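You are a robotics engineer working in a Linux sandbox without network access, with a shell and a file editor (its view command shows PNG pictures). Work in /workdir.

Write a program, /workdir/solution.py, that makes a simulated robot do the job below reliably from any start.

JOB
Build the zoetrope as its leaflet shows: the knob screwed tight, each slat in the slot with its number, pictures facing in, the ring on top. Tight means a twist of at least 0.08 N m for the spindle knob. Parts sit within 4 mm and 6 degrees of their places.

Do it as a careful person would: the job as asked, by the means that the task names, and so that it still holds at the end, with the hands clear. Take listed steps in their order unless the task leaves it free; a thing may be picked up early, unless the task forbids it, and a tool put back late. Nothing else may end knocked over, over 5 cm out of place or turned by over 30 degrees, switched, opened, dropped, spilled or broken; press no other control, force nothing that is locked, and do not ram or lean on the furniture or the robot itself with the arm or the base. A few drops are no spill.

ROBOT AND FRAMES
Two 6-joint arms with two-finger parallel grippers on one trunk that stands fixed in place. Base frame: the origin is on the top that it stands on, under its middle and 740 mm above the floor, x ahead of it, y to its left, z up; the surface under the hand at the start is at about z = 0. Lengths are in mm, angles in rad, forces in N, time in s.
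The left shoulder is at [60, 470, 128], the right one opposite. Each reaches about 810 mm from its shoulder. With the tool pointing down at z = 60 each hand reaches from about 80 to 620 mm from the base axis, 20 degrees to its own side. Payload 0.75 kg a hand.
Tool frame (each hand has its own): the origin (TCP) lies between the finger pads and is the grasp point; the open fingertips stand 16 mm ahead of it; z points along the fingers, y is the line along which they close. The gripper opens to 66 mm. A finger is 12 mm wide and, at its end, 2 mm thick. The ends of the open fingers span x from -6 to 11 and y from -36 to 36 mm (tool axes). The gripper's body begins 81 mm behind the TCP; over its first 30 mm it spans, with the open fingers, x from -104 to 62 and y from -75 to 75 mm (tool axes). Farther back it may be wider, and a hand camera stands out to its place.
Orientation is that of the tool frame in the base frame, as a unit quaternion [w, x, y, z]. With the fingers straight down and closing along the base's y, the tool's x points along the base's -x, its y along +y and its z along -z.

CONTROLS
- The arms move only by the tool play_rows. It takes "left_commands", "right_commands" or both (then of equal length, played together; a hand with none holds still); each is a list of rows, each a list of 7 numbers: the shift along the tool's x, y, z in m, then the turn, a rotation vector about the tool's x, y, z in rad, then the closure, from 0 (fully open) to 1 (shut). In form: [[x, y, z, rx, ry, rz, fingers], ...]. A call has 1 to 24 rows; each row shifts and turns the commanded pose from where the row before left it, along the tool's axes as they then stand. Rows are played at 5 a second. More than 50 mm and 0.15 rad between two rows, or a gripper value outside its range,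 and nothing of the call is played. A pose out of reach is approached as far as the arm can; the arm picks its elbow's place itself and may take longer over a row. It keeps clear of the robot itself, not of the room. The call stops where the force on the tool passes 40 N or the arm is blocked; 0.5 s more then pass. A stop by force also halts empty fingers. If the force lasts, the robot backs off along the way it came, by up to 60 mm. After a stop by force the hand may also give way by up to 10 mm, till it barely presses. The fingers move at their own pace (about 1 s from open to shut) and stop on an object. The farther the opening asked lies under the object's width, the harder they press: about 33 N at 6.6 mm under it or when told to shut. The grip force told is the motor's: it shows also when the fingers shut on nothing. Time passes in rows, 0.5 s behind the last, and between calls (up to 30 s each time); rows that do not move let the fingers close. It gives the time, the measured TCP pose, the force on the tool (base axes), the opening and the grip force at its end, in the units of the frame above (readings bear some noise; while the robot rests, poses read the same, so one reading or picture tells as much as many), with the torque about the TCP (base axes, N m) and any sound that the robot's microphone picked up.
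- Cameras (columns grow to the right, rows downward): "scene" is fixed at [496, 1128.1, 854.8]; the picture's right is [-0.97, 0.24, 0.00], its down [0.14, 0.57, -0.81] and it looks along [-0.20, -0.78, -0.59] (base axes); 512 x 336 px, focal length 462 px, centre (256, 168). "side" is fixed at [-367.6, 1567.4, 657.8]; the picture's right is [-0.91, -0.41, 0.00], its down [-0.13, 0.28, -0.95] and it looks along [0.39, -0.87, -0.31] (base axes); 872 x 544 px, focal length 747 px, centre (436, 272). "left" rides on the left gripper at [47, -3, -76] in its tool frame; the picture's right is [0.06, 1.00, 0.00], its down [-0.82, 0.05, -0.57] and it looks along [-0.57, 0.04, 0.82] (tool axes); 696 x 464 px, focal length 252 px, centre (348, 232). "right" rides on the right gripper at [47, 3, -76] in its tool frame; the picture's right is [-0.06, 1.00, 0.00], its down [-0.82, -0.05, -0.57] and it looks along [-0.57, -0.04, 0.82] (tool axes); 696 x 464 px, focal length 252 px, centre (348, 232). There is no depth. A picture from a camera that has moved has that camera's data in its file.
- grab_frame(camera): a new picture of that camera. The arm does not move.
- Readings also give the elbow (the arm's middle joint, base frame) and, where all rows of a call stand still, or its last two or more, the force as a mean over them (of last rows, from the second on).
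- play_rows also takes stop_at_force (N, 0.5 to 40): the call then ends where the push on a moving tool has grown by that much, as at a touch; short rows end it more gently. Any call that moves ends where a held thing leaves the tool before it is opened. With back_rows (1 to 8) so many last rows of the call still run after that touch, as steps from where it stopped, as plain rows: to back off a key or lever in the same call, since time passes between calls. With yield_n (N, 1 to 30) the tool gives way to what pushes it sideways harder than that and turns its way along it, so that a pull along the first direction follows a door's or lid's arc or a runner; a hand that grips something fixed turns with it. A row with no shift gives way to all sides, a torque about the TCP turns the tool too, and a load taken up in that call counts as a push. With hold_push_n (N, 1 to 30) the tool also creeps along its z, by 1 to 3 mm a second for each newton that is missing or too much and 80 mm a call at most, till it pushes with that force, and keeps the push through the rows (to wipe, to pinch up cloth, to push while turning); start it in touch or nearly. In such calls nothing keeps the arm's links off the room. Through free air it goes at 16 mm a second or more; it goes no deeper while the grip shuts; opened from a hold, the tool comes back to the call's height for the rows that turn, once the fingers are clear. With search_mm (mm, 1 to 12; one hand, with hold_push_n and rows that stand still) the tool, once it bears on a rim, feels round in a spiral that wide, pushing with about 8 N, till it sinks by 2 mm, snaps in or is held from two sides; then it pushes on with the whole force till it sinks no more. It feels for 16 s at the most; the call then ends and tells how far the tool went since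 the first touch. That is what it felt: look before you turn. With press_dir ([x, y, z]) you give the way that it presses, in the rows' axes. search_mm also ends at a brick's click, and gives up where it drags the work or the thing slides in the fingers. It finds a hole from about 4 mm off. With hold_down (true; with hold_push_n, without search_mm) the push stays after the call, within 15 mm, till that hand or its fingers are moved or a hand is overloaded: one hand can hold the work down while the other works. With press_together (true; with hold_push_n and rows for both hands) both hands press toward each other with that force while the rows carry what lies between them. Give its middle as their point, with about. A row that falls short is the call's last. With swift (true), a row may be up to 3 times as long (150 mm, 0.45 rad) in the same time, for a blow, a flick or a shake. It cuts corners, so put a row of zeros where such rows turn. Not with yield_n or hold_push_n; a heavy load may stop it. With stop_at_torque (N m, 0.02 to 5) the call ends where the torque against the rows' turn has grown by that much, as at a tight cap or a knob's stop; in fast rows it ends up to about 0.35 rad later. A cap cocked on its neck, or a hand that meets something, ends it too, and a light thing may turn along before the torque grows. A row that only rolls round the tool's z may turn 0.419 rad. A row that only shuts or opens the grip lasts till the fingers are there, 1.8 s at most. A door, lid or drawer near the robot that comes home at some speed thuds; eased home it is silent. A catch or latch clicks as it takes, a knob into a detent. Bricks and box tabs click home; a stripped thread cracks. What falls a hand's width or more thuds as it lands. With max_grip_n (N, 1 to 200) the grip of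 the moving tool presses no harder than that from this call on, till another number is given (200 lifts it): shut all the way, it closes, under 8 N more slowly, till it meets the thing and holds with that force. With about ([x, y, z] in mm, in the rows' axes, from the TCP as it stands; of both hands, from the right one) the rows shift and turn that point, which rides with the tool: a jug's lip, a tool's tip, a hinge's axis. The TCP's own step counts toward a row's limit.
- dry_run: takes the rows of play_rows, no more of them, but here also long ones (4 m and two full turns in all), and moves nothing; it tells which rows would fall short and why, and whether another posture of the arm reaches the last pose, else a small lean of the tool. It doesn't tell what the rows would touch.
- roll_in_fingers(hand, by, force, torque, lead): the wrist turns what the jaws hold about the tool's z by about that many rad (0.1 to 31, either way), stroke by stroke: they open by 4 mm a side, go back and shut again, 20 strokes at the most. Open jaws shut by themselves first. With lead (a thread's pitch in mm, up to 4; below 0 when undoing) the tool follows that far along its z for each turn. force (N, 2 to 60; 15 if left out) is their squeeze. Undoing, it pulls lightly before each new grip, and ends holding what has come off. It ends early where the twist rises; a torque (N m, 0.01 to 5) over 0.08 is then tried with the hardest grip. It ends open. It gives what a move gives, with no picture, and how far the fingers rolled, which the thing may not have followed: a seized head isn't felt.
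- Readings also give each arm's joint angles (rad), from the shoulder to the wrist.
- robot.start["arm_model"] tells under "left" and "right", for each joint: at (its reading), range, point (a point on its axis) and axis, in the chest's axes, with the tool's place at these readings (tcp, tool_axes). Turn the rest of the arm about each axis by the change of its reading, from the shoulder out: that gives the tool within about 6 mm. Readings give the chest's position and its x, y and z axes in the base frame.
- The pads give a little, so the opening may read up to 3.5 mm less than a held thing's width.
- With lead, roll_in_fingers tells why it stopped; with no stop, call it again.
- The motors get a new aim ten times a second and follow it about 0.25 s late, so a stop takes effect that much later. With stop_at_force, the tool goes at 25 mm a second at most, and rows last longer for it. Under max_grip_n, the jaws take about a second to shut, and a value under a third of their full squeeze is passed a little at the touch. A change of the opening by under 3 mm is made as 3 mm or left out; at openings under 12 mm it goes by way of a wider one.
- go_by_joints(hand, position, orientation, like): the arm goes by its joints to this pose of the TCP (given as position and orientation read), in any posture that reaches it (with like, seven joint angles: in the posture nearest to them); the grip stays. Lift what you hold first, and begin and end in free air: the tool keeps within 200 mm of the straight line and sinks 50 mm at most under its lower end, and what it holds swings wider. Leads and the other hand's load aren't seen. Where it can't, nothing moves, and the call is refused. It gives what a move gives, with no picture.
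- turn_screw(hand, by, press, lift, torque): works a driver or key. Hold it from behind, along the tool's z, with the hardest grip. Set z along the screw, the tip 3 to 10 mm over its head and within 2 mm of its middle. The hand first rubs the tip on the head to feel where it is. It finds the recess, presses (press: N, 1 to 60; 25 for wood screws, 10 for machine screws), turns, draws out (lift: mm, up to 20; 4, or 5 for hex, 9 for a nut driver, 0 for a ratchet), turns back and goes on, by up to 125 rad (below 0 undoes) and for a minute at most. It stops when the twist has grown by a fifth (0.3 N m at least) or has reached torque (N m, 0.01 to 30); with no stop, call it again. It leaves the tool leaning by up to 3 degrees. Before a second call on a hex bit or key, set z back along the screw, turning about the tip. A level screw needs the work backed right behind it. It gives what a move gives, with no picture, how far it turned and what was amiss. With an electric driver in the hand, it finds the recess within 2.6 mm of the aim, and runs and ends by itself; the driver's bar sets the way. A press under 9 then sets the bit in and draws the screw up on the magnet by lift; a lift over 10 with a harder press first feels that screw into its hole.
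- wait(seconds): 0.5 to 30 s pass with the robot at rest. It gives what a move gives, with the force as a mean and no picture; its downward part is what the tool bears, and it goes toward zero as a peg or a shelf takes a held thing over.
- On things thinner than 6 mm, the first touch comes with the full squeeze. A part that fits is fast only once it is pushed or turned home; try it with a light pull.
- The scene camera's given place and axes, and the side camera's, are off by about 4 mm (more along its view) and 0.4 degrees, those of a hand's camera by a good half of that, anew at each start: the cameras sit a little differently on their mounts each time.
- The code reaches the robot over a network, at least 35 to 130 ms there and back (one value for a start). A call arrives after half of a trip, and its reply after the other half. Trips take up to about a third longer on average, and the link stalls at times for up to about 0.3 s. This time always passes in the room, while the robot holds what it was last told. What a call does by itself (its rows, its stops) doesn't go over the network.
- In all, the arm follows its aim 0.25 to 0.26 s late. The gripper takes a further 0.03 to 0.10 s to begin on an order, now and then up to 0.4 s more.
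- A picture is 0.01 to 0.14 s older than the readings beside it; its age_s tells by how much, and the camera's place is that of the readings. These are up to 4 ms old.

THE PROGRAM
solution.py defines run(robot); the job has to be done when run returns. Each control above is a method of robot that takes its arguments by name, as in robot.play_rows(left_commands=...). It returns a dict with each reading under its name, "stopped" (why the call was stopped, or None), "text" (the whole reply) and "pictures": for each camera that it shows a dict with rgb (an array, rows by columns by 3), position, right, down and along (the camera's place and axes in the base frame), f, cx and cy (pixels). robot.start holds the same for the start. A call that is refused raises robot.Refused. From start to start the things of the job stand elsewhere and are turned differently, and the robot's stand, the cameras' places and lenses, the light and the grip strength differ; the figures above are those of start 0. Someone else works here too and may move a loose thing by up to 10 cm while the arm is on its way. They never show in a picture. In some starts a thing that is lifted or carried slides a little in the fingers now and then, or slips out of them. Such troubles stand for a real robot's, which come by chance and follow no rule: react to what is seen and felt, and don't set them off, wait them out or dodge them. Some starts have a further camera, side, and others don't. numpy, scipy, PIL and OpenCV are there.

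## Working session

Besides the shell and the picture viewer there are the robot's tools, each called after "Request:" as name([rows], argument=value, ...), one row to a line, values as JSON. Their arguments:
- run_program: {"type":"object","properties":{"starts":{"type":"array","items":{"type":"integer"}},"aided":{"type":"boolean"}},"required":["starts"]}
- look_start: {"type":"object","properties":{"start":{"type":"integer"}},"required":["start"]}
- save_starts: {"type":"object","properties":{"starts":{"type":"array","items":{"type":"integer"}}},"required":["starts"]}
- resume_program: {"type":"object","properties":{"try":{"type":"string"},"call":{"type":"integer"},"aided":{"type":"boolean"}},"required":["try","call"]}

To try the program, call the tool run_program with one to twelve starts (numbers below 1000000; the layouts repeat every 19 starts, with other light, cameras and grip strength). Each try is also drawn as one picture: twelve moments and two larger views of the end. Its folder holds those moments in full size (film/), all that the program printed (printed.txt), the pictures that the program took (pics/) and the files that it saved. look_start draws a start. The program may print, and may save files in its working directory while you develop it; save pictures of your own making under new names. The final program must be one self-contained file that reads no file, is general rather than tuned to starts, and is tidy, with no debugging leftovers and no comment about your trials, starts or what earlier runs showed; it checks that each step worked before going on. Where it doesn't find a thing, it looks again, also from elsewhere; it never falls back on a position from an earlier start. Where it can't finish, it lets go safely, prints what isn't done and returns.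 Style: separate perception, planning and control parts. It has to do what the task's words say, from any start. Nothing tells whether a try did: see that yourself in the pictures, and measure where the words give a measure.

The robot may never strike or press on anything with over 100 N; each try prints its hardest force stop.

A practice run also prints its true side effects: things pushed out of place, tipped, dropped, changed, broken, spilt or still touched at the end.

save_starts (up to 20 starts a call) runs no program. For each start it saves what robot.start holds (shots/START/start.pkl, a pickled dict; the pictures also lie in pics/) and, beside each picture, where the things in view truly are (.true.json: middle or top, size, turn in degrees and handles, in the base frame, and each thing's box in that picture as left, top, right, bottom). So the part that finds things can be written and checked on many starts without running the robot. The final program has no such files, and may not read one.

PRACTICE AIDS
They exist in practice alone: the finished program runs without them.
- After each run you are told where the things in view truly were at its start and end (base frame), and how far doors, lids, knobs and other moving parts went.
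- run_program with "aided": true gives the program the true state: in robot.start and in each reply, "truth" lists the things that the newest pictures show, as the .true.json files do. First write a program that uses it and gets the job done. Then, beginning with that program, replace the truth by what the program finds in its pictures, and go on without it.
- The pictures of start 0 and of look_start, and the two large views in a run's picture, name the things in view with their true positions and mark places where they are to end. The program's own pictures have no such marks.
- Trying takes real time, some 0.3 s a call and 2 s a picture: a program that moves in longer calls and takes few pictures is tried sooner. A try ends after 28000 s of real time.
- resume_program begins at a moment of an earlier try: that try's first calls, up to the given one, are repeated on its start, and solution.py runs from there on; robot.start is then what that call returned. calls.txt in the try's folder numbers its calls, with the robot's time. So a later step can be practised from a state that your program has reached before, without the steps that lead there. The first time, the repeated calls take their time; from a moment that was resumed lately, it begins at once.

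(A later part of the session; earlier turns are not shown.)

```bash
cd /workdir && cat src/55_grips.py src/60_arm.py
```

```text
# ======================================================================================
# Planning: grips, and where to put things
# ======================================================================================

STAND_OFF = 45.0
YAWS = np.arange(-180, 180, 15) * DEG
Grip = namedtuple("Grip", "arm hold gap")     # hold: the tool's pose in the part's frame


def grip_width(name):
    if name in TUBES:
        return 2 * TUBES[name].radius
    widths = {"foot": 2 * SPINDLE_RADIUS, "disc": 2 * HUB_RADIUS, "ring": RING_RADIUS + 1 - RING_INNER}
    return widths.get(name, SLAT_THICKNESS)


def pinch(point, axes, depth, middle=PAD_MIDDLE):
    """The tool's pose with a point between its pads, so deep behind the fingertips."""
    return pose(point, axes) @ pose((-middle, 0, depth - FINGER_TIP))


def tube_grips(name, frame):
    """(cost, pose) of the ways to take a small part by its round wall; a lying one so that it can be stood up."""
    def overreach(lean, depth, under):
        return max(0, 1.5 + 5 * abs(math.sin(lean)) + depth * math.cos(lean) - under)

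    radius, height = TUBES[name][:2]
    centre, lying = middle_of(name, frame), tilt_of(frame) > 45 * DEG
    under = radius if lying else height / 2
    if lying:
        ways = itertools.product(heading(frame[:3, 2]) + np.array([0, math.pi]), np.array([55, 48, 42, -35]) * DEG)
    else:
        ways = itertools.product(YAWS, np.array([0, 20, 32, 44, 54, -20, -32]) * DEG)
    for yaw, lean in ways:
        depth = np.clip((under - 1.5 - 5 * abs(math.sin(lean))) / math.cos(lean), 3, 8)
        point, axes = centre + overreach(lean, depth, under) * Z, tool_axes(yaw, lean)
        if lying:
            point -= overreach(math.pi / 2 - abs(lean), depth, height / 2) * np.sign(lean) * toward(yaw)
        else:
            axes = turn_onto(Z, frame[:3, 2]) @ axes
        middle = 0 if name == "knob" and not lean else PAD_MIDDLE
        yield (0 if lying or not lean else 3 + 2 * lean ** 2), pinch(point, axes, depth, middle)


def grips(name, frame):
    """(cost, pose) of the ways to take a part."""
    if name in TUBES:
        return list(tube_grips(name, frame))
    if name == "ring":
        wall = (RING_RADIUS + 1 + RING_INNER) / 2
        holds = [pinch(wall * toward(yaw) + 3 * Z, tool_axes(yaw + sign * math.pi / 2), 0)
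                 for yaw in YAWS for sign in (1, -1)]
    elif name in NUMBERS:
        holds = [pinch(SLAT_HEIGHT * Z, tool_axes(sign * math.pi / 2), 17) for sign in (1, -1)]
    else:
        holds = [pinch({"foot": 54, "disc": 12}[name] * Z, tool_axes(yaw), 0) for yaw in YAWS]
    return [(0, frame @ hold) for hold in holds]


def work_seat(planner):
    """The place on the disc's rim at which both hands set slats in best; x points outward."""
    def cost(seat):
        options = [(0, tool, 25 * seat[:3, 0]) for _, tool in grips(1, seat)]
        return max(planner.best_pose(arm, options, room, 25)[0] for arm in planner.arms) + 0.05 * seat[0, 0]

    scene = planner.scene
    room = Room(scene, planner.cloud(scene.mounted), hand_hulls(20))
    rim_top = pose(SLOT_RADIUS * X + (SEATS["disc"] + RIM_TOP) * Z)
    return min((pose(scene.axis, turn(angle * Z)) @ rim_top for angle in YAWS), key=cost)


def turn_to_work(planner, number):
    """How far the disc has to turn to bring a slot to the work place."""
    return wrapped(heading(work_seat(planner)[:3, 0]) - heading(planner.scene.seat(number)[:3, 0]))


def choose_grip(planner, name):
    """The hand and the hold that make a part easiest to take and to mount."""
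    def onward(arm, hold):
        if name in NUMBERS:
            return planner.effort(arm, work @ hold)
        if name == "disc":
            return min(3, planner.effort(arm, pose(scene.axis + SPINDLE_TOP * Z, work[:3, :3] @ turn(30 * DEG * Z)) @ hold))
        return 0

    scene, best = planner.scene, (math.inf, None)
    frame, work = scene.frame(name), work_seat(planner)
    sunk = scene.floor(frame[:3, 3]) - carry(frame, np.concatenate(bodies(name)))[:, 2].min()
    frame = shifted(frame, max(0, sunk) * Z)
    for arm, spare in itertools.product([arm for arm in planner.arms if not arm.load], (22, 12)):
        gap = grip_width(name) + spare
        options = [(cost + 6 / spare + onward(arm, inverse(frame) @ tool), tool, STAND_OFF * Z)
                   for cost, tool in grips(name, frame)]
        cost, tool = planner.best_pose(arm, options, planner.room(arm, gap, [name], other_hand=False))
        if cost < best[0]:
            best = cost, Grip(arm, inverse(frame) @ tool, gap)
    if best[1] is None:
        raise Trouble(f"no hand can take the {title(name)}")
    return best[1]


def choose_centring(planner, offset):
    """The grip on the ring, where it belongs, whose fingers close along its offset and so push it back."""
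    seat, best = planner.scene.seat("ring"), (math.inf, None)
    gap = grip_width("ring") + 14 + 2 * length(offset)
    options = [(20 * (tool[:3, 0] @ unit(offset)) ** 2, tool, STAND_OFF * Z) for _, tool in grips("ring", seat)]
    for arm in planner.arms:
        cost, tool = planner.best_pose(arm, options, planner.room(arm, gap, planner.scene.mounted, other_hand=False))
        if cost < best[0]:
            best = cost, Grip(arm, inverse(seat) @ tool, gap)
    if best[1] is None:
        raise Trouble("no hand can centre the ring")
    return best[1]


def choose_placing(planner, arm, place, turn_cost=0.0):
    """(cost, frame) of the part in hand standing at a place, turned as suits the arm best."""
    options = [(turn_cost * yaw ** 2, place @ pose(axes=turn(yaw * Z)) @ inverse(arm.in_hand), 35 * Z) for yaw in YAWS]
    room = Room(planner.scene, planner.cloud([arm.load, *planner.scene.mounted]), hand_hulls(arm.gap + 16))
    cost, tool = planner.best_pose(arm, options, room)
    return cost, None if tool is None else tool @ arm.in_hand


def spot_gaps(planner, spots, but=()):
    """How far each spot on the table is from the nearest thing or board's edge."""
    cloud = np.concatenate([planner.cloud(but), *(carry(board, BOARD_EDGES) for board in planner.scene.boards.values())])
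    return cKDTree(cloud[cloud[:, 2] < 150, :2]).query(np.asarray(spots)[..., :2])[0]


def choose_spot(planner, arm):
    """The frame in which to stand the part in hand on the nearest free spot in easy reach."""
    middle = arm.chain.shoulder * (1, 1, 0) + 330 * toward(-np.sign(arm.chain.shoulder[1]) * 0.6)
    spots = sorted(middle + box(np.arange(-160, 161, 20), np.arange(-160, 161, 20), [0]), key=lambda p: length(p - middle))
    radius = np.linalg.norm(np.concatenate(bodies(arm.load))[:, :2], axis=1).max()
    drop = max(0, 1 - carry(inverse(arm.in_hand), hand_hulls(arm.gap)[0])[:, 2].min())      # the fingers may stand out
    best = math.inf, None
    for spot in np.array(spots)[spot_gaps(planner, spots) > radius + 30]:
        option = choose_placing(planner, arm, pose(spot + (planner.scene.floor(spot) + drop) * Z))
        best = min(best, option, key=lambda each: each[0])
        if best[0] < 2:
            return best[1]
    if best[1] is None:
        raise Trouble(f"there is no room to put the {title(arm.load)} down")
    return best[1]


def better_site(planner):
    """A spot to slide the foot to, at which both hands reach it clearly better than where it stands; or None."""
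    def cost(spots):
        reach = np.max([np.linalg.norm((spots - arm.chain.shoulder)[..., :2], axis=-1) for arm in planner.arms], 0)
        return reach + 0.15 * np.linalg.norm(spots - start, axis=-1)

    start, spots = planner.scene.axis, box(np.arange(235, 340, 5), np.arange(-60, 100, 5), [0])
    shares = np.linspace(0, 1, 12)[:, None]
    gaps = spot_gaps(planner, start + shares[..., None] * (spots - start), planner.scene.mounted) - FOOT_RADIUS
    spots = spots[(gaps > np.minimum(18, gaps[0] - 2 + 30 * shares)).all(0) & (cost(spots) < cost(start) - 15)]
    return spots[cost(spots).argmin()] if len(spots) else None


def title(name):
    return f"slat {name}" if name in NUMBERS else name


def choose_turning(planner, angle):
    """The grip, on the disc's rim or on a slat in it, for turning it by this angle; and the width that it takes."""
    scene, best = planner.scene, (math.inf, None, None)
    disc, onward = scene.frame("disc"), turned_about(scene.axis, angle * Z)
    for arm, number in itertools.product([arm for arm in planner.arms if not arm.load], NUMBERS):
        seated = number in scene.mounted
        width = SLAT_THICKNESS if seated else DISC_RADIUS - RIM_INNER
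        tip = (0, 0, SLAT_HEIGHT - SLOT_DEPTH - 17) if seated else ((DISC_RADIUS + RIM_INNER) / 2 - SLOT_RADIUS, 0, -6)
        tools = [disc @ slot_frame(number) @ pinch(tip, tool_axes(sign * math.pi / 2), 0) for sign in (1, -1)]
        options = [(planner.effort(arm, onward @ tool), tool, STAND_OFF * Z) for tool in tools
                   if abs(wrapped(heading(-tool[:3, 0]) - heading(tool[:3, 3] - arm.chain.shoulder)) + angle) < 2.6]
        cost, tool = planner.best_pose(arm, options, planner.room(arm, width + 14, ["disc", number], other_hand=False))
        if cost < best[0]:
            best = cost, Grip(arm, inverse(disc) @ tool, width + 14), width
    if best[1] is None:
        raise Trouble("no hand can turn the disc")
    return best[1:]


# ======================================================================================
# Control: one arm
# ======================================================================================

class Arm:
    """Moves one hand through true poses, making up for its joints' friction and errors."""

    SLACK = np.array([3, 10, 7, 3, 3, 3]) / 1000    # a joint stops this far short of its aim,
    SAG = np.array([0, 8, 0, 0, 0, 0]) / 1000       # and gravity adds this
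    JITTER = np.array([2, 2.5, 2.5, 2, 2, 2]) / 1000
    SHOULDER, ROLL = np.eye(6)[[1, 5]]
    SUBSETS = [np.array(bits) for bits in itertools.product((False, True), repeat=6)]

    def __init__(self, robot, side, calibration):
        self.robot, self.side, self.calibration = robot, side, calibration
        self.chain = calibration.chains[side]
        self.closure, self.parked = 0.0, False
        self.load = self.origin = None          # what it holds, and where that stood
        self.in_hand = self.as_taken = None     # that thing's pose in the tool's frame, now and at first
        self.camera_offsets, self.casts = [], []
        self.shunned = []       # joint angles on the way to which it was stopped
        self.take(robot.start)
        self.aim = self.joints.copy()

    def take(self, reply):
        """Stores a reply's readings, with the joint angles refined by the tool's finer pose reading."""
        w, x, y, z = reply[self.side + "_orientation"]
        read = pose(reply[self.side + "_position"], Rotation.from_quat([x, y, z, w]).as_matrix())
        joints = np.array(reply[self.side + "_joint angles"])[Chain.USED]
        weights = np.repeat([1.0, 0.012], 3)
        slopes = np.r_[self.chain.jacobian(joints, read[:3, 3]) * weights[:, None], np.eye(6)]
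        misfit = np.r_[twist_between(self.chain.forward(joints), read) * weights, np.zeros(6)]
        self.joints = joints + np.linalg.lstsq(slopes, misfit, rcond=None)[0]
        self.read = pose(read[:3, 3], self.chain.forward(self.joints)[:3, :3])
        self.gap = reply[self.side + "_finger_gap"]
        self.moment = np.array(reply[self.side + "_moment"])
        return reply

    @property
    def tool(self):
        return self.calibration.true_tool(self.side, self.joints, self.read)

    @property
    def load_frame(self):
        return self.tool @ self.in_hand

    def joints_for(self, tool, margin=0.03):
        joints = self.calibration.joints_for(self.side, tool, margin)
        if joints is None:
            raise Trouble(f"the {self.side} hand cannot reach {np.round(tool[:3, 3])}")
        return joints

    def look(self):
        """A new picture from this hand, with the fingers masked."""
        picture = self.robot.grab_frame(camera=self.side)["pictures"][self.side]
        axes = np.array([picture["right"], picture["down"], picture["along"]]).T
        read = pose(picture["position"], Rotation.from_matrix(axes).as_matrix()) @ inverse(CAMERA[self.side])
        self.camera_offsets.append(read[:3, 3] - self.read[:3, 3])
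        view = View(picture, None)
        view.side, view.joints, view.gap = self.side, self.joints, self.gap
        view.read = shifted(read, -np.median(self.camera_offsets, axis=0))
        self.calibration.refresh(view)
        view = view.without(carry(view.tool, hull) for hull in finger_hulls(self.gap))
        self.casts += [cast for cast in [table_cast(view)] if cast is not None]
        if self.casts:
            view.rgb *= np.median(self.casts, 0)
        return view

    def play(self, aims, **options):
        """Commands these joint angles, one row each. False where the arm was stopped."""
        for first in range(0, len(aims), 24):
            poses = [self.chain.forward(aim) for aim in [self.aim, *aims[first:first + 24]]]
            steps = [inverse(before) @ after for before, after in zip(poses, poses[1:])]
            rows = [[*map(float, np.r_[step[:3, 3] / 1000, turn_of(step[:3, :3])]), self.closure] for step in steps]
            if self.take(self.robot.play_rows(**{self.side + "_commands": rows}, **options))["stopped"]:
                self.aim = self.joints.copy()
                return False
            self.aim = np.array(aims[first:first + 24][-1])
        return True

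    def paced(self, corners, speed):
        """Joint angles along a polyline, one for each row, easing in and out; speed is in mm a row."""
        fine = [corners[0]]
        for before, after in zip(corners, corners[1:]):
            count = 1 + int(np.abs(after - before).max() / 0.1)
            fine += [before + (after - before) * (i + 1) / count for i in range(count)]
        poses = [self.chain.forward(joints) for joints in fine]
        twists = [twist_between(before, after) for before, after in zip(poses, poses[1:])]
        rows = np.r_[0, np.cumsum([max(length(t[3:]) / speed, length(t[:3]) / min(0.11, speed / 150), 1e-6)
                                   for t in twists])]
        ramp = [0.4, 0.7] if rows[-1] > 3 else []
        shares = np.cumsum(ramp + [1.0] * math.ceil(rows[-1] - 2 * sum(ramp)) + ramp[::-1])
        return np.array([np.interp(shares / shares[-1] * rows[-1], rows, joint) for joint in np.array(fine).T]).T

    def follow(self, corners, speed=35.0, free=True, **options):
        """Takes the joints through these readings; a move in free air also corrects the idea of the aim."""
        path = self.paced([self.joints, *corners], speed)
        way, aims = np.clip((self.aim + self.SAG - self.joints) / self.SLACK, -1, 1), []
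        for before, after in zip([self.joints, *path], path):
            way = np.clip(way + (after - before) / 0.002, -1, 1)
            aims.append(after + way * self.SLACK - self.SAG)
        done = self.play(aims, **options)
        if done and free:
            self.aim = self.aim + 0.8 * (self.joints - path[-1])
        return done

    def glide(self, tool, speed=15.0, free=True, **options):
        """Moves the tool along a straight line."""
        start = self.tool
        twist = twist_between(start, tool)
        count = 1 + int(max(length(twist[3:]) / 15, length(twist[:3]) / 0.1))
        corners = [self.joints_for(twisted(start, twist * (i + 1) / count)) for i in range(count)]
        return self.follow(corners, speed, free, **options)

    def nudge(self, change, rows=1, free=True, **options):
        """Moves some joints a little and lets the others rest."""
        wanted = self.joints + change
        start = self.joints + np.sign(change) * self.SLACK - self.SAG
        done = self.play([start + change * (i + 1) / rows for i in range(rows)], **options)
        if done and free:
            self.aim = self.aim + 0.5 * (self.joints - wanted) * (change != 0)
        return done

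    def settle(self, tool, tolerance, point=(0, 0, 0), tries=8):
        """Corrects the pose with as few joints as will do. The tolerance is a twist at a point of the tool."""
        for attempt in range(tries + 1):
            now, wanted = self.tool @ pose(point), tool @ pose(point)
            error = twist_between(now, wanted) / tolerance
            if np.abs(error).max() < 1 or attempt == tries:
                return np.abs(error).max() < 1
            if length(wanted[:3, 3] - now[:3, 3]) > 15:
                self.glide(tool)
                continue
            slopes = self.chain.jacobian(self.joints, now[:3, 3]) / np.asarray(tolerance)[:, None]
            options = []
            for subset in self.SUBSETS[1:]:
                change = np.zeros(6)
                change[subset] = np.linalg.lstsq(np.r_[slopes[:, subset], np.eye(subset.sum()) / 0.05],
                                                 np.r_[error, np.zeros(subset.sum())], rcond=None)[0]
                jitter = ((slopes * self.JITTER)[:, subset] ** 2).sum()
                options.append((length(error - slopes @ change) ** 2 + 0.15 * jitter, change))
            self.nudge(min(options, key=lambda option: option[0])[1])

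    def set_gap(self, gap):
        """Opens or shuts the fingers and waits for them."""
        closure = float(np.clip(1 - gap / FULL_GAP, 0, 1))
        if closure != self.closure:
            self.closure = closure
            self.play([self.aim] * 2)

    def relax(self):
        """Takes back whatever the command has beyond where the tool is."""
        self.follow([self.joints])

    def above(self, tool, depth):
        """The pose from which the shoulder alone lowers the tool to this one."""
        joints = self.joints_for(tool) - self.SHOULDER * depth / length((tool[:3, 3] - self.chain.shoulder)[:2])
        return self.calibration.true_tool(self.side, joints, self.chain.forward(joints))

    def lower(self, depth, rows=3, free=False):
        """Lowers the tool by the shoulder alone, which keeps its course and presses softly."""
        return self.nudge(self.SHOULDER * depth / length((self.tool[:3, 3] - self.chain.shoulder)[:2]), rows, free)

    def roll(self, angle, step=0.4, **options):
        """Turns the last joint's aim and leaves the others."""
        rows = math.ceil(abs(angle) / step)
        return self.play([self.aim + self.ROLL * angle * (i + 1) / rows for i in range(rows)], **options)

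    def drag(self, shift):
        """Slides a heavy thing over the table, taking some of its weight and leading it as far as it trails."""
        start, lead, count = self.tool, 10 * Z, 1 + int(length(shift) / 20)
        for share in np.minimum(np.arange(1, count + 3) / count, 1):
            goal = shifted(start, shift * share)
            if not self.play(self.paced([self.aim, self.joints_for(shifted(goal, lead)) - self.SAG], 6)):
                break
            lead = np.clip(lead + 0.6 * (goal - self.tool)[:3, 3] * (1, 1, 0), -25, 25)
        self.relax()

    def feel_round(self, width):
        """Presses lightly and feels in a spiral for a hole."""
        self.play([self.aim] * 3, hold_push_n=5, search_mm=width)
        self.aim = self.joints.copy()


class Mover:
    """Takes the hands across the table, one at a time."""

    def __init__(self, planner):
        self.planner, self.arms = planner, planner.arms

    def other(self, arm):
        return next(each for each in self.arms if each is not arm)

    def nearest(self, point):
        """The arms without a load, the one nearest to a point first."""
        return sorted((arm for arm in self.arms if not arm.load), key=lambda arm: length(point - arm.chain.shoulder))

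    def travel(self, arm, tool):
        other = self.other(arm)
        if not other.load:
            self.park(other)
        arm.parked = False
        if not arm.follow(self.planner.route(arm, arm.joints_for(tool))):
            arm.shunned.append(arm.joints_for(tool))
            raise Trouble(f"the {arm.side} hand was stopped on its way")

    def park(self, arm):
        if not arm.parked:
            sign = np.sign(arm.chain.shoulder[1])
            goal = arm.joints_for(pose((300, 340 * sign, 260), tool_axes(-0.5 * sign)))
            arm.parked = arm.follow(self.planner.route(arm, goal))
```

```bash
cd /workdir && cat src/70_look.py
```

```text
# ======================================================================================
# Perception: going to look
# ======================================================================================

class Lookout:
    """Finds things with the hands' cameras and keeps the scene up to date."""

    # The right hand's places: heading from its shoulder, radius, height, lean. The left hand's mirror them.
    SURVEY = ((72, 340, 320, 10), (52, 240, 320, -10), (5, 190, 320, -5), (0, 400, 320, 10), (28, 400, 340, 22),
              (18, 290, 240, 32))
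    FURTHER = ((100, 260, 300, -10), (45, 300, 260, 0), (-25, 250, 300, 0), (-12, 440, 260, 20), (12, 460, 260, 20),
               (50, 440, 300, 5))
    STUDY = ((0, 0, 250), (35, 18, 220), (-35, -8, 220))    # swing, lean, distance
    LOOSE = {"foot": spread(0.01 * DEG, (60, 60, 0.1)), "disc": spread(np.array([5, 5, 20]) * DEG, (60, 60, 4))}
    MOVED = spread(np.array([0.7, 0.7, 20]) * DEG, (60, 60, 0.5))
    LIKELY, SURE = 0.45, 0.75       # the share of a part's outline that a picture bears out

    def __init__(self, calibration, scene, planner, mover):
        self.calibration, self.scene, self.planner, self.mover = calibration, scene, planner, mover
        self.dial_read = False

    def look_at(self, arm, point, distance, **options):
        """A view of a point, or None where the hand cannot get one."""
        tool = self.planner.viewpoint(arm, point, distance, **options)
        if tool is None:
            return None
        if not arm.load:
            arm.set_gap(FULL_GAP)
        try:
            self.mover.travel(arm, tool)
        except Trouble:
            return None
        return arm.look()

    def look_by_nearest(self, point, distance, swing):
        """A view of a point from the nearest free hand that can get one, or None."""
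        views = (self.look_at(arm, point, distance, swing=swing) for arm in self.mover.nearest(point))
        return next((view for view in views if view is not None), None)

    def sweep(self, arm, places):
        views = []
        for swing, radius, height, lean in places:
            yaw = -np.sign(arm.chain.shoulder[1]) * swing * DEG
            tool = pose(arm.chain.shoulder * (1, 1, 0) + radius * toward(yaw) + height * Z, tool_axes(yaw, lean * DEG))
            if self.planner.effort(arm, tool) < math.inf and self.planner.room(arm, other_hand=False).gap(tool) > 15:
                self.mover.travel(arm, tool)
                views.append(arm.look())
        return views

    def calibrate_mount(self, side, picture):
        """Finds how a camera sits on its hand, from the open fingers in its picture."""
        view = View(picture, self.calibration.mount(side))
        fit = fit_outline([view], lambda eye: finger_outline(FULL_GAP), pose(), spread(0.3 * DEG, 2.5), (10, 6, 3, 2, 1.5))
        self.calibration.observe_fingers(side, fit)

    def survey(self):
        """Calibrates both arms and notes where everything is."""
        views = []
        for arm in self.mover.arms:
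            for places in (self.SURVEY, self.FURTHER):
                own = self.sweep(arm, places)
                for name, view in itertools.product(("disc", "foot"), own):
                    self.sight(view, name)
                views += own
                self.note_furniture(views)
                if arm.side in self.scene.boards:
                    break
            else:
                raise Trouble(f"the {arm.side} rack is nowhere to be seen")
            if "disc" in self.scene.landmarks and self.mover.nearest(self.scene.frame("disc")[:3, 3])[0] is arm:
                self.study(arm, "disc")
            self.study(arm, "foot")
        self.note_furniture(views)
        if "disc" not in self.scene.landmarks:
            self.find("disc")
        for name in ("ring", *TUBES):
            self.scene.hints[name] = self.candidates(views, name)
            if name == "ring" and self.scene.hints[name]:
                self.scene.places[name] = pose(self.scene.hints[name][0])

    def note_furniture(self, views):
        for view in views:
            self.calibration.refresh(view)
        for side, sign in zip(SIDES, (1, -1)):
            board = spot_board([view for view in views if view.side == side] or views, sign)
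            if board is not None:
                self.scene.boards[side] = board
                self.scene.places.update({(side, i): board @ place for i, place in enumerate(RACK_PLACES)})
        leaflet = spot_leaflet(views)
        if leaflet is not None:
            self.scene.places["leaflet"] = leaflet

    def study(self, arm, name, looks=STUDY):
        """Looks at a landmark from several sides, till the arm's calibration foretells the last picture."""
        for _ in range(3):
            if self.scene.frame(name) is None:
                self.find(name)
            for swing, lean, distance in looks:
                before = self.scene.frame(name)
                view = self.look_at(arm, before[:3, 3] + 20 * Z, distance, swing=swing * DEG, lean=lean * DEG)
                seen = view is not None and self.sight(view, name)
            if seen and length(self.scene.frame(name)[:3, 3] - before[:3, 3]) < 3 and self.calibration.misfit < 25:
                return
            self.calibration.distrust(arm.side)
            if not seen:
                self.find(name)
        raise Trouble(f"the {arm.side} hand's pictures of the {name} do not agree")

    # ----- the foot and the disc

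    def unhidden(self, view, name):
        """The view without what the hands hold, the other hand and the parts that are mounted on a landmark."""
        hulls = [carry(arm.load_frame, body) for arm in self.mover.arms if arm.load for body in bodies(arm.load)]
        hulls += [carry(arm.tool, hull) for arm in self.mover.arms if arm.side != view.side for hull in hand_hulls(arm.gap)]
        if name == self.scene.base and name in self.scene.landmarks:
            above = self.scene.mounted[self.scene.mounted.index(name) + 1:]
            hulls += [carry(self.scene.frame(part), body) for part in above for body in bodies(part)]
        return view.without(hulls, 3)

    def marks(self, view, name):
        """A landmark's rough pose in a view, with some of its points and their pixels; or None."""
        if name == "disc":
            return spot_disc(view, SEATS[name] if name in self.scene.mounted else BOARD_TOP)
        rough, middle = spot_foot([view]), FOOT_RIM * Z[None]
        return None if rough is None else (rough, middle, view.project(carry(rough, middle)))

    def learn(self, view, name, marks):
        """Fits a landmark near where it is expected and gives the fit to the calibration."""
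        expected = self.scene.landmarks[name]
        covariance, guesses = self.calibration.doubt(view, expected[:3, 3], name), [expected]
        if marks:
            rough, points, pixels = marks
            slots = round(wrapped(heading(expected[:3, 0]) - heading(rough[:3, 0])) / (30 * DEG))
            guesses.append(fit_points(view, points @ turn(slots * 30 * DEG * Z), pixels, expected, covariance))
        if name == "disc":
            angles = np.array([-13, -8, -3, 3, 8, 13]) * DEG
            guesses += [expected @ pose(axes=turn(angle * Z)) for angle in angles if angle ** 2 < 9 * covariance[2, 2]]
        fit = best_fit([self.unhidden(view, name)], self.scene.shape(name), expected, covariance, guesses,
                       (5, 3, 2, 1.5, 1.5))
        return fit.share > 0.72 and fit.count > 45 and self.calibration.observe(view, name, fit)

    def elsewhere(self, view, name, marks):
        """Poses that a landmark may have where it is not as expected."""
        before = self.scene.landmarks.get(name)
        places = [marks[0][:3, 3]] if marks else []
        if name == self.scene.base and "knob" in self.scene.mounted:
            places += [place for place, _ in spot_tubes([view], TUBES["knob"], lambda points: SEATS["knob"])[:3]]
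        if before is None or name not in self.scene.mounted:
            return [marks[0]] if marks else []
        return [shifted(before, (place - before[:3, 3]) * (1, 1, 0)) for place in places]

    def sight(self, view, name):
        """Learns from a landmark in a view, also where it has been moved. False where it doesn't show."""
        marks = self.marks(self.unhidden(self.calibration.refresh(view), name), name)
        before, covariance = self.scene.landmarks.get(name), self.calibration.covariance.copy()
        if before is None or not self.learn(view, name, marks):
            for guess in self.elsewhere(view, name, marks):
                self.calibration.set_landmark(name, guess, self.MOVED if name == self.scene.base == "disc" else self.LOOSE[name])
                if self.learn(view, name, marks):
                    self.dial_read &= name != "disc"
                    break
            else:
                self.calibration.covariance = covariance
                self.scene.landmarks.pop(name, None)
                if before is not None:
                    self.scene.landmarks[name] = before
                return False
        if name == "disc":
            dial = read_dial(self.calibration.refresh(view), self.scene.landmarks[name])
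            if dial is not None:
                self.scene.landmarks[name], self.dial_read = dial, True
        return True

    def confirm_base(self, arm, view=None):
        """Makes sure where the spindle is: from a view at hand, from a free hand or by a search. Gives the view."""
        name = self.scene.base

        def confirms(view):
            return view is not None and self.sight(view, name) and (self.dial_read or arm.load not in NUMBERS)

        if confirms(view):
            return view
        for each, (distance, swing) in itertools.product(self.mover.nearest(self.scene.axis), ((260, 0), (320, 0.6))):
            view = self.look_at(each, self.scene.frame(name)[:3, 3], distance, swing=swing,
                                lean=30 * DEG if arm.load else 10 * DEG)
            if confirms(view):
                return view
        view = self.find(name)
        if not confirms(view):
            raise Trouble("the numbers on the disc cannot be read")
        return view

    # ----- loose parts

    def candidates(self, views, name):
        """Places at which the ring or a small part may be."""
        if name == "ring":
            return [frame[:3, 3] for frame in [spot_ring(views)] if frame is not None]
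        hulls = self.scene.hulls(but=[name])
        views = [self.calibration.refresh(view).without(hulls, 3) for view in views]
        return [place for place, _ in spot_tubes(views, TUBES[name], self.scene.floor)]

    def likeliest(self, view, name):
        """How well the best match for the ring or a small part explains a close view, and its frame."""
        best = 0, None
        for place in [] if view is None else self.candidates([view], name)[:3]:
            if name == "ring":
                fit = fit_outline([view], ring_outline, pose(place), spread(4 * DEG, (6, 6, 5)), (8, 5, 3, 2, 1.5))
                best = fit.share * min(1, fit.count / 100), fit.pose
            elif length(place - view.eye) < 280 and best[0] < self.SURE:
                best = max(best, fit_tube(view, TUBES[name], place), key=lambda option: option[0])
        return best

    def recognise(self, name, place, swing):
        """Looks at a place from close by, and again from another side if in doubt. Gives the view if the thing is there."""
        distance = 170 if name in TUBES else 260
        view = self.look_by_nearest(place + 10 * Z, distance, swing)
        if name in self.LOOSE:
            return view if view is not None and self.sight(view, name) else None
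        score, frame = self.likeliest(view, name)
        if self.LIKELY < score < self.SURE:
            first, view = frame, self.look_by_nearest(frame[:3, 3], distance, swing - 1.1)
            score, frame = self.likeliest(view, name)
            if score > self.LIKELY and length(middle_of(name, frame) - middle_of(name, first)) < 5:
                score = self.SURE
        if score < self.SURE:
            return None
        self.scene.places[name] = frame
        for side, board in self.scene.boards.items():
            self.scene.boards[side] = fit_outline([view.without(self.scene.hulls())], board_outline, board,
                                                  spread((1e-4, 1e-4, 0.5 * DEG), (3, 3, 0.1)), (8, 5, 3, 2)).pose
        return view

    def searches(self, name):
        """Lists of places to inspect, from ever wider searches."""
        hints = self.scene.hints.pop(name, [])
        yield hints
        for arm in self.mover.nearest(hints[0] if hints else 0 * Z):
            looks = [functools.partial(self.sweep, arm, places) for places in (self.SURVEY, self.FURTHER)]
            if hints:
                looks.insert(0, lambda: [self.look_at(arm, hints[0], 320, swing=swing) for swing in (0.6, -0.6)])
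            for look in looks:
                views = [view for view in look() if view is not None]
                if name in self.LOOSE:
                    yield [self.scene.frame(name)[:3, 3] for view in views if self.sight(view, name)][-1:]
                elif views:
                    yield self.candidates(views, name)

    def find(self, name):
        """Looks for a thing till it is seen from close by; gives that view."""
        if name in NUMBERS:
            return self.read_racks()
        if name in self.scene.mounted:
            self.scene.hints[name] = [frame[:3, 3] for frame in [self.scene.frame(name)] if frame is not None]
        else:
            self.scene.forget(name)
        tried = []
        for place in itertools.chain.from_iterable(self.searches(name)):
            earlier = sum(length(place - other) < 25 for other in tried)
            if earlier < 2:
                tried.append(place)
                view = self.recognise(name, place, 0.8 * earlier)
                if view is not None:
                    return view
        raise Trouble(f"the {name} is nowhere to be seen")

    def refit(self, view, name):
        """Refines a loose part's pose from just above it. False where it isn't there."""
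        if name in self.LOOSE:
            return self.sight(view, name)
        expected = self.scene.frame(name)
        lying = tilt_of(expected) > 45 * DEG
        covariance = spread(np.array([0.7, 0.7, 4 if lying else 0.7]) * DEG, (2.5, 2.5, 0.6 if name in TUBES else 1))
        fit = best_fit([view], self.scene.shape(name), expected, covariance, jogged(expected, 3), (5, 3, 2, 1.5))
        if fit.share < 0.5 or fit.count < 12:
            return False
        self.scene.places[name] = fit.pose
        return True

    def read_racks(self):
        """Finds the slats that stand in the racks and reads their numbers."""
        wanted = [number for number in NUMBERS if number not in self.scene.mounted]
        frames, scores = [], []
        for arm in self.mover.arms:
            slats, readings = {}, np.zeros((6, 12))
            for along in (-60, 60):
                board = self.scene.boards[arm.side]
                point = carry(board, (0, along, 55))
                view = self.look_at(arm, point, 230, swing=heading(board[:3, 0]) - heading(point - arm.chain.shoulder),
                                    lean=38 * DEG, row=115)
                if view is None:
                    continue
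                board = best_fit([view], rack_outline, board, spread(np.array([0.3, 0.3, 1.5]) * DEG, (6, 6, 1.5)),
                                 jogged(board, 6), (6, 4, 3, 2, 1.5)).pose
                for i, place in enumerate(RACK_PLACES):
                    fit = fit_outline([view], self.scene.shape(1), board @ place, spread(1.2 * DEG, (0.7, 0.7, 0.3)))
                    readings[i] = np.maximum(readings[i], read_slat(view, fit.pose))
                    if (i < 3) == (along < 0) or i not in slats:
                        slats[i] = fit.pose
            frames += list(slats.values())
            scores += list(readings[list(slats)][:, np.array(wanted) - 1])
        if not frames:
            raise Trouble("no hand can look at the racks")
        for name in [name for name in self.scene.places if name in NUMBERS or isinstance(name, tuple)]:
            del self.scene.places[name]
        for row, column in zip(*linear_sum_assignment(np.array(scores), maximize=True)):
            if scores[row][column] > max(0.7, scores[row].max() - 0.05):
                self.scene.places[wanted[column]] = frames[row]

    # ----- what a hand holds

    def check_load(self, arm, *others):
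        """Measures how a part lies in the hand, from its own camera and any other views. Gives its own view."""
        view, name = arm.look(), arm.load
        hand = [carry(view.tool, hull) for hull in hand_hulls(arm.gap)]
        views = [view] + [self.calibration.refresh(other).without(hand, 3) for other in others]
        start, pads = view.tool @ arm.as_taken, view.tool @ pose((PAD_MIDDLE, 0, 8))

        def play(pivot, slide):
            return spread_in(pads, np.array([0.5, pivot, 0.6]) * DEG, (slide, 0.4, 0.8 * slide), start[:3, 3])

        if name in NUMBERS:
            start = fit_points(view, *slat_tips(view, start), start, 4 * play(0.25, 4.5))
            fit = fit_outline(views, lambda eye: slat_outline(eye, 0, 66), start, play(0.4, 0.5))
        else:
            shape = self.scene.shape(name)
            if name in TUBES:
                shape = functools.partial(tube_outline, tube=TUBES[name]._replace(contrast=ANY_STEP))
            guesses = [shifted(start, pads[:3, :3] @ slide) for slide in box((0, -2.5, 2.5, -5, 5), [0], (0, 4))]
            fit = best_fit(views, shape, start, play(1.5, 2.2), [arm.load_frame, *guesses], (5, 3, 2, 1.5))
        if fit.share > 0.5:
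            arm.in_hand = inverse(view.tool) @ fit.pose
        return view

    def check_slat_face(self, arm):
        """Measures from the other hand how far a slat has swung in the fingers; its own camera sees it edge-on."""
        other, start = self.mover.other(arm), arm.load_frame
        middle, pads = carry(start, SLAT_HEIGHT / 2 * Z), arm.tool @ pose((PAD_MIDDLE, 0, 8))
        swing = 0.6 * wrapped(heading(start[:3, 0]) - heading(middle - other.chain.shoulder))
        view = self.look_at(other, middle, 200, swing=swing, lean=40 * DEG)
        if view is not None:
            view = view.without([carry(arm.tool, hull) for hull in hand_hulls(arm.gap)], 3)
            covariance = spread_in(pads, np.array([0.5, 8, 0.6]) * DEG, (4, 1, 4), start[:3, 3])
            guesses = [turned_about(pads[:3, 3], pads[:3, 1] * angle * DEG) @ shifted(start, -drop * Z)
                       for angle in range(-12, 13, 4) for drop in (0, 5)]
            fit = best_fit([view], slat_outline, start, covariance, guesses, (5, 3, 2, 1.5))
            if fit.share > 0.7:
                change = twist_between(arm.in_hand, inverse(arm.tool) @ fit.pose)
                arm.in_hand = arm.as_taken = twisted(arm.in_hand, change * (0, 1, 0, 1, 0, 1))

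    # ----- what is mounted

    def fit_at_seat(self, view, name):
        seat, shape = self.scene.seat(name), self.scene.shape(name)
        if name in TUBES:
            covariance = spread(1 * DEG, (1, 1, 3))
            shape = functools.partial(tube_outline, tube=TUBES[name]._replace(contrast=ANY_STEP))
            if TUBES[name].bore:
                view = view.without([self.scene.axis + drum(BORE, SEATS[name] + TUBES[name].height, SPINDLE_TOP, 8)])
        else:
            covariance = spread(3 * DEG, (3, 3, 5)) if name == "ring" else spread(np.array([2, 2, 1]) * DEG, (1, 1, 3))
        return best_fit([view], shape, seat, covariance, [shifted(seat, rise * Z) for rise in (0, 4, 8)], (5, 3, 2, 1.5))

    def offset_from_seat(self, arm, name, allowed):
        """The shift from a part's seat to where it shows, or None. It looks from more sides while that seems too much."""
        offsets = []
        for swing in (None, 0, 0.7, -0.7):
            middle = middle_of(name, self.scene.seat(name))
            view = arm.look() if swing is None else self.look_at(arm, middle, 200, swing=swing, lean=25 * DEG)
            if view is not None:
                self.sight(view, self.scene.base)
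                fit = self.fit_at_seat(self.calibration.refresh(view), name)
                if fit.share > self.LIKELY and fit.count > 10:
                    offsets.append(middle_of(name, fit.pose) - middle_of(name, self.scene.seat(name)))
                    if length(offsets[-1]) < allowed:
                        return offsets[-1]
        return np.median(offsets, 0) if len(offsets) > 1 else None
```

```bash
cd /workdir && cat src/80_handle.py
```

```text
# ======================================================================================
# Control: handling the parts
# ======================================================================================

def tolerance(tilt, yaw, across, height):
    return np.array([tilt * DEG, tilt * DEG, yaw * DEG, across, across, height])


class Fitter:
    """Takes parts, carries them and fits them."""

    TOUCHED = spread(np.array([0.5, 0.5, 3]) * DEG, (0.8, 0.8, 0.1))    # how far a touch may shift the disc
    STROKE = 2.55       # the wrist rolls from minus this to plus this
    TIGHT = 0.2         # N m as the wrist reads it, its own friction included
    SEATED = 3.5        # how far from its seat a part may show
    CENTRED = 2.0       # the same for the ring, which has play on the slats

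    def __init__(self, calibration, scene, planner, mover, lookout):
        self.calibration, self.scene, self.planner = calibration, scene, planner
        self.mover, self.lookout = mover, lookout
        self.last_arm = None        # the one that mounted the newest part

    # ----- taking and letting go

    def close_on(self, arm, tool, width):
        """Lowers the open hand to a pose and shuts it. False, with the hand open again, where it didn't get the thing."""
        gap = arm.gap
        arm.glide(arm.above(tool, 12))
        arm.settle(arm.above(tool, 12), tolerance(1.2, 2, 0.9, 2.5))
        for _ in range(3):
            left = arm.tool[2, 3] - tool[2, 3]
            if left < 1.2 or not arm.lower(left, 1 + int(left / 5), free=left > 6):
                break
        if arm.tool[2, 3] - tool[2, 3] < 4:
            arm.relax()
            arm.set_gap(0)
            if max(width - 4.2, 0.9) < arm.gap < width + 2:
                return True
        arm.set_gap(gap)
        self.rise(arm)
        return False

    def rise(self, arm, height=STAND_OFF):
        return arm.glide(shifted(arm.tool, height * Z), 10)

    def check_grip(self, arm):
        name = arm.load
        if arm.gap < max(grip_width(name) - 5, 0.9):
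            arm.load = None
            self.scene.hints[name] = [arm.tool[:3, 3] * (1, 1, 0), *self.scene.hints.get(name, [])]
            raise Trouble(f"the {title(name)} slipped out of the hand")

    def get_clear(self, arm):
        """Frees a hand after a step has failed."""
        if not arm.load:
            arm.set_gap(min(FULL_GAP, arm.gap + 14))
        if self.planner.room(arm).gap(arm.tool) < 15:
            self.rise(arm)

    def let_go(self, arm, spare=16):
        arm.relax()
        arm.set_gap(grip_width(arm.load) + spare)
        arm.load = None

    def leave_mounted(self, arm, spare=16):
        self.last_arm = arm
        self.scene.mounted.append(arm.load)
        self.let_go(arm, spare)

    def take_hold(self, name):
        """Shuts a hand on a loose part; gives the arm, and the tool's pose in the part's frame."""
        for _ in range(6):
            if self.scene.frame(name) is None:
                self.lookout.find(name)
            planned = self.scene.frame(name)
            if planned is None:
                raise Trouble(f"the {title(name)} is nowhere to be seen")
            arm, hold, gap = choose_grip(self.planner, name)
            arm.set_gap(gap)
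            self.mover.travel(arm, shifted(planned @ hold, STAND_OFF * Z))
            if not self.lookout.refit(arm.look(), name):
                self.lookout.find(name)
                continue
            change = twist_between(planned, self.scene.frame(name))
            if length(change[3:]) > 8 or length(change[:3]) > 8 * DEG:
                continue
            if self.close_on(arm, self.scene.frame(name) @ hold, grip_width(name)):
                return arm, hold
            self.lookout.find(name)
        raise Trouble(f"the {title(name)} could not be taken")

    def pick(self, name):
        """Takes a loose part and lifts it; gives the arm that holds it."""
        for arm in self.mover.arms:
            if arm.load == name:
                return arm
        arm, hold = self.take_hold(name)
        off = twist_between(pose(), inverse(arm.tool) @ self.scene.frame(name) @ hold)
        arm.load, arm.in_hand = name, twisted(pose(), off * (0, 1, 0, 1, 0, 1)) @ inverse(hold)    # the pads square the rest
        arm.as_taken, arm.origin = arm.in_hand, self.scene.frame(name)
        self.scene.forget(name)
        self.rise(arm, 60 if name in NUMBERS else STAND_OFF)
        self.check_grip(arm)
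        return arm

    def put_down(self, arm, frame):
        """Stands the part in hand in a free place, or a slat in its rack."""
        name, tool = arm.load, frame @ inverse(arm.in_hand)
        clear, across = (RACK_BAR - BOARD_TOP + 6, 0.7) if name in NUMBERS else (8, 2)
        self.mover.travel(arm, shifted(tool, (clear + 32) * Z))
        arm.glide(shifted(tool, (clear + 2) * Z), 10)
        arm.settle(arm.above(tool, clear), tolerance(1, 2 * across, across, 2.5), arm.in_hand[:3, 3])
        self.check_grip(arm)
        arm.lower(arm.load_frame[2, 3] - frame[2, 3] + 4)
        place = arm.load_frame[:3, 3]
        frame = pose((*place[:2], self.scene.floor(place)), frame[:3, :3])
        self.let_go(arm)
        if name in self.lookout.LOOSE:
            self.calibration.set_landmark(name, frame, self.lookout.LOOSE[name] / 400)
        else:
            self.scene.places[name] = frame
        self.rise(arm, 55)

    def put_aside(self, arm):
        if arm.load in TUBES and arm.in_hand[2, 2] > 0:
            arm.in_hand = arm.in_hand @ pose(TUBES[arm.load].height * Z, turn(math.pi * X))
        self.put_down(arm, choose_spot(self.planner, arm))

    def put_back(self, arm):
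        if arm.load in NUMBERS:
            self.put_down(arm, arm.origin)
        elif arm.load:
            self.put_aside(arm)

    def pick_upright(self, name):
        """Takes a part with the fingers along its axis; one that needs a slanted grip is stood up first."""
        for _ in range(3):
            arm = self.pick(name)
            if arm.in_hand[2, 2] < -math.cos(10 * DEG):
                return arm
            self.put_aside(arm)
        raise Trouble(f"the {name} does not stay upright")

    def bring_foot_near(self):
        """Slides the foot, which is too heavy to carry, to where both hands reach it well."""
        if better_site(self.planner) is None:
            return
        arm, _ = self.take_hold("foot")
        site, start = better_site(self.planner), arm.tool
        if site is not None:
            arm.drag(site - self.scene.axis)
        self.scene.landmarks["foot"] = shifted(self.scene.frame("foot"), (arm.tool - start)[:3, 3] * (1, 1, 0))
        self.calibration.loosen("foot", spread(0, (3, 3, 0)))
        arm.set_gap(30)
        self.rise(arm, 65)
        self.lookout.study(arm, "foot", self.lookout.STUDY[:2])

    # ----- the parts on the spindle

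    def lower_onto_spindle(self, arm, yaw, miss):
        """Sets the part in hand on the spindle's tip. Gives the function from its height to the tool's pose."""
        def tool_at(height):
            return pose(self.scene.axis + miss + height * Z, turn(yaw * Z)) @ inverse(arm.in_hand)

        for _ in range(4):
            before = self.scene.axis
            if length(twist_between(arm.tool, tool_at(SPINDLE_TOP + 16))[3:]) > 20:
                self.mover.travel(arm, tool_at(SPINDLE_TOP + 25))
            arm.glide(tool_at(SPINDLE_TOP + 12))
            self.check_grip(arm)
            view = self.lookout.check_load(arm)
            self.lookout.confirm_base(arm, None if arm.load == "disc" else view)
            if length(self.scene.axis - before) < 6:
                break
        arm.settle(arm.above(tool_at(SPINDLE_TOP), 6), tolerance(0.8, 4, 0.45, 2), arm.in_hand[:3, 3], 10)
        arm.lower(arm.load_frame[2, 3] - SPINDLE_TOP + (7 if arm.load == "knob" else 10), 5)
        self.check_grip(arm)
        self.calibration.loosen(self.scene.base, self.TOUCHED if self.scene.base == "disc" else spread(0, (0.6, 0.6, 0)))
        return tool_at

    @staticmethod
    def misses():
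        """The shifts of the aim for one try after another."""
        return np.r_[np.zeros((2, 3)), rim(4), rim(4) @ turn(math.pi / 4 * Z) * 1.8]

    def slip_on(self, name):
        """Puts the bearing, the disc or the spacer on the spindle."""
        if "disc" not in self.scene.mounted:
            self.bring_foot_near()
        arm = self.pick_upright(name)
        slot_one_at_work = work_seat(self.planner)[:3, :3] @ turn(30 * DEG * Z)
        _, frame = choose_placing(self.planner, arm, pose(self.scene.axis + SPINDLE_TOP * Z, slot_one_at_work),
                                  0.8 if name == "disc" else 0)
        if frame is None:
            raise Trouble("the spindle is out of reach")
        for miss in self.misses():
            tool_at = self.lower_onto_spindle(arm, heading(frame[:3, 0]), miss)
            if SPINDLE_TOP - 4.5 < arm.load_frame[2, 3] < SPINDLE_TOP - 1.5:
                arm.lower(10)
            if arm.load_frame[2, 3] > SPINDLE_TOP - 4.5 and name != "disc":
                arm.feel_round(3)
            if arm.load_frame[2, 3] < SPINDLE_TOP - 4.5:
                break
            self.rise(arm, 14)
        else:
            raise Trouble(f"the {name} does not go onto the spindle")
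        arm.glide(tool_at(SEATS[name] - 3), 6, free=False)
        if name == "disc":
            frame = pose(self.scene.axis + SEATS[name] * Z, turn(heading(arm.load_frame[:3, 0]) * Z))
            self.calibration.set_landmark(name, frame, spread(np.array([1, 1, 8]) * DEG, (1.5, 1.5, 0.3)))
        self.leave_mounted(arm)
        arm.glide(tool_at(SPINDLE_TOP + 25))

    def check_disc(self):
        """Has both hands measure the disc in its place, which also readies them for the work on it."""
        self.lookout.study(self.last_arm, "disc", self.lookout.STUDY[:2])
        self.lookout.study(self.mover.other(self.last_arm), "disc")

    def check_seat(self, name):
        """Looks whether a part that was let go sits in its place; one that doesn't counts as loose again."""
        offset = self.lookout.offset_from_seat(self.last_arm, name, self.SEATED)
        if offset is None or length(offset) > self.SEATED:
            self.scene.mounted.remove(name)
            self.scene.hints[name] = [self.scene.axis]
            if offset is not None and name != "knob":
                self.scene.places[name] = shifted(self.scene.seat(name), offset)
            raise Trouble(f"the {title(name)} does not sit in its place")

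    def start_knob(self):
        """Turns the knob onto the thread, and pulls to feel that it has taken."""
        arm = self.pick_upright("knob")
        facing = heading(self.scene.axis - arm.chain.shoulder)
        yaw = heading((pose(axes=tool_axes(facing + self.STROKE)) @ arm.in_hand)[:3, 0])
        for miss in self.misses():
            self.lower_onto_spindle(arm, yaw, miss)
            arm.roll(self.STROKE - arm.aim[5], 0.3)
            resting = arm.tool[2, 3]
            arm.relax()
            arm.lower(-6, 2)
            risen = arm.tool[2, 3] - resting
            self.check_grip(arm)
            if risen < 2.5:
                break
            self.rise(arm, 14)
            arm.roll(-self.STROKE - arm.aim[5])
        else:
            raise Trouble("the knob does not take the thread")
        arm.lower(4, 1)
        self.leave_mounted(arm)

    def tighten_knob(self):
        """Turns the knob stroke by stroke till the wrist feels it tight."""
        arm, height, wide = self.last_arm, SEATS["knob"] + FINGER_TIP + 2.5, grip_width("knob") + 16
        for _ in range(14):
            arm.set_gap(wide)
            if length(arm.tool[:3, 3] - self.scene.axis - height * Z) > 15:
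                self.lookout.confirm_base(arm)
                axes = tool_axes(heading(self.scene.axis - arm.chain.shoulder))
                self.mover.travel(arm, pose(self.scene.axis + (height + STAND_OFF) * Z, axes))
                arm.set_gap(wide)
            arm.roll(-self.STROKE - arm.aim[5])
            self.calibration.loosen("disc", self.TOUCHED)
            self.lookout.sight(arm.look(), "disc")
            axes = turn_onto(arm.tool[:3, 2], -Z) @ arm.tool[:3, :3]
            arm.settle(pose(self.scene.axis + height * Z, axes), tolerance(0.8, 6, 0.7, 1.5))
            arm.set_gap(0)
            if arm.gap < grip_width("knob") - 5:
                self.scene.mounted.remove("knob")
                raise Trouble("the knob is not on the spindle")
            arm.lower(3, 1)
            if not arm.roll(self.STROKE - arm.aim[5], 0.22, stop_at_torque=0.12) or abs(arm.moment[2]) > 0.12:
                for _ in range(12):
                    arm.roll(0.04)
                    if abs(arm.moment[2]) > self.TIGHT:
                        arm.set_gap(wide)
                        arm.relax()
                        self.rise(arm)
                        self.calibration.loosen("disc", spread(np.array([0.5, 0.5, 20]) * DEG, (1.5, 1.5, 0.1)))
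                        return
        raise Trouble("the knob does not get tight")

    # ----- the slats

    def swing_round(self, arm, angle):
        """Carries the hand round the spindle, and with it the disc that it has hold of."""
        count = 1 + int(abs(angle) / (5 * DEG))
        turns = [turned_about(self.scene.axis, angle * (i + 1) / count * Z) for i in range(count)]
        start = arm.tool
        arm.follow([arm.joints_for(each @ start) for each in turns], 12, free=False)
        angle = wrapped(heading(arm.tool[:3, 3] - self.scene.axis) - heading(start[:3, 3] - self.scene.axis))
        self.scene.landmarks["disc"] = turned_about(self.scene.axis, angle * Z) @ self.scene.landmarks["disc"]
        self.calibration.loosen("disc", self.TOUCHED)

    def bring_slot_round(self, number):
        """Turns the disc, by its rim or by a slat, till a slot is near the work place."""
        for _ in range(6):
            angle = turn_to_work(self.planner, number)
            if abs(angle) < 20 * DEG and self.lookout.dial_read:
                return
            if abs(angle) >= 20 * DEG:
                angle = float(np.clip(angle, -1.7, 1.7))
                (arm, hold, gap), width = choose_turning(self.planner, angle)
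                arm.set_gap(gap)
                self.mover.travel(arm, shifted(self.scene.frame("disc") @ hold, STAND_OFF * Z))
                before = self.scene.frame("disc")
                seen = self.lookout.sight(arm.look(), "disc")
                if seen and length(twist_between(before, self.scene.frame("disc")) * (0, 0, 60, 1, 1, 1)) < 8 \
                        and self.close_on(arm, self.scene.frame("disc") @ hold, width):
                    self.swing_round(arm, angle)
                    arm.relax()
                    arm.set_gap(gap)
                    self.rise(arm)
            self.lookout.confirm_base(self.mover.nearest(self.scene.axis)[0])
        raise Trouble(f"slot {number} does not come round")

    def insert_slat(self, number):
        self.bring_slot_round(number)
        arm = self.pick(number)

        def mouth():
            frame = self.scene.frame("disc") @ slot_frame(number)
            return pose(frame[:3, 3], turn(heading(frame[:3, 0]) * Z))

        def tool_at(height, out=0.0, along=0.0):
            return mouth() @ pose((out, along, height)) @ inverse(arm.in_hand)

        def depth():
            return mouth()[2, 3] - arm.load_frame[2, 3]

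        for attempt, (out, along, _) in enumerate(self.misses() * (1, 1.6, 0)):
            if attempt in (2, 6):
                self.rise(arm, 80)
                self.lookout.check_slat_face(arm)
                self.mover.park(self.mover.other(arm))
            for _ in range(4):
                before = mouth()
                if length(twist_between(arm.tool, tool_at(10, 10))[3:]) > 20:
                    self.mover.travel(arm, max((tool_at(14, away) for away in (35, 28, 21)), key=self.planner.room(arm).gap))
                arm.glide(tool_at(10, 21))
                self.check_grip(arm)
                self.lookout.confirm_base(arm, self.lookout.check_load(arm))
                if length(mouth()[:3, 3] - before[:3, 3]) < 6:
                    break
            arm.glide(tool_at(7, out, along), 10)
            arm.settle(arm.above(tool_at(0, out, along), 5), tolerance(1, 1.2, 0.6, 2.2), arm.in_hand[:3, 3])
            arm.lower(9 - depth(), 4)
            self.calibration.loosen("disc", self.TOUCHED)
            self.check_grip(arm)
            if depth() > 3:
                arm.lower(SLOT_DEPTH + 6 - depth())
                if depth() > SLOT_DEPTH - 3:
                    break
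            self.rise(arm, depth() + 10)
        else:
            raise Trouble(f"slat {number} does not go into its slot")
        if number + 1 in NUMBERS:
            arm.relax()
            self.swing_round(arm, np.clip(turn_to_work(self.planner, number + 1), -0.9, 0.9))
            arm.lower(4, 1)
        self.leave_mounted(arm, 14)
        self.rise(arm)

    # ----- the ring

    def lay_ring(self):
        arm = self.pick("ring")
        tops = SEATS["disc"] + RIM_TOP - SLOT_DEPTH + SLAT_HEIGHT
        _, frame = choose_placing(self.planner, arm, self.scene.seat("ring"))
        if frame is None:
            raise Trouble("the drum is out of reach")

        def tool_at(height, miss=0):
            return pose(self.scene.axis + miss + height * Z, frame[:3, :3]) @ inverse(arm.in_hand)

        for miss in self.misses() * 2:
            for _ in range(4):
                before = self.scene.axis
                if length(twist_between(arm.tool, tool_at(tops + 15))[3:]) > 20:
                    self.mover.travel(arm, tool_at(tops + 28))
                self.check_grip(arm)
                self.lookout.check_load(arm, self.lookout.confirm_base(arm))
                if length(self.scene.axis - before) < 6:
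                    break
            arm.glide(tool_at(tops + 8, miss), 10)
            arm.settle(arm.above(tool_at(tops - 4, miss), 10), tolerance(0.7, 4, 0.8, 2.5), arm.in_hand[:3, 3])
            arm.lower(arm.load_frame[2, 3] - SEATS["ring"] + 5, 6)
            self.calibration.loosen("disc", self.TOUCHED)
            if arm.load_frame[2, 3] < SEATS["ring"] + 4:
                break
            self.rise(arm, 20)
        else:
            raise Trouble("the ring does not go over the slats")
        self.leave_mounted(arm, 14)
        self.rise(arm)

    def centre_ring(self):
        for _ in range(3):
            offset = self.lookout.offset_from_seat(self.last_arm, "ring", self.CENTRED)
            if offset is None or length(offset[:2]) < self.CENTRED or offset[2] > self.SEATED:
                return
            arm, hold, gap = choose_centring(self.planner, offset * (1, 1, 0))
            self.last_arm, tool = arm, self.scene.seat("ring") @ hold
            arm.set_gap(gap)
            self.mover.travel(arm, shifted(tool, STAND_OFF * Z))
            if self.close_on(arm, tool, grip_width("ring")):
                arm.set_gap(gap)
                self.rise(arm)
```

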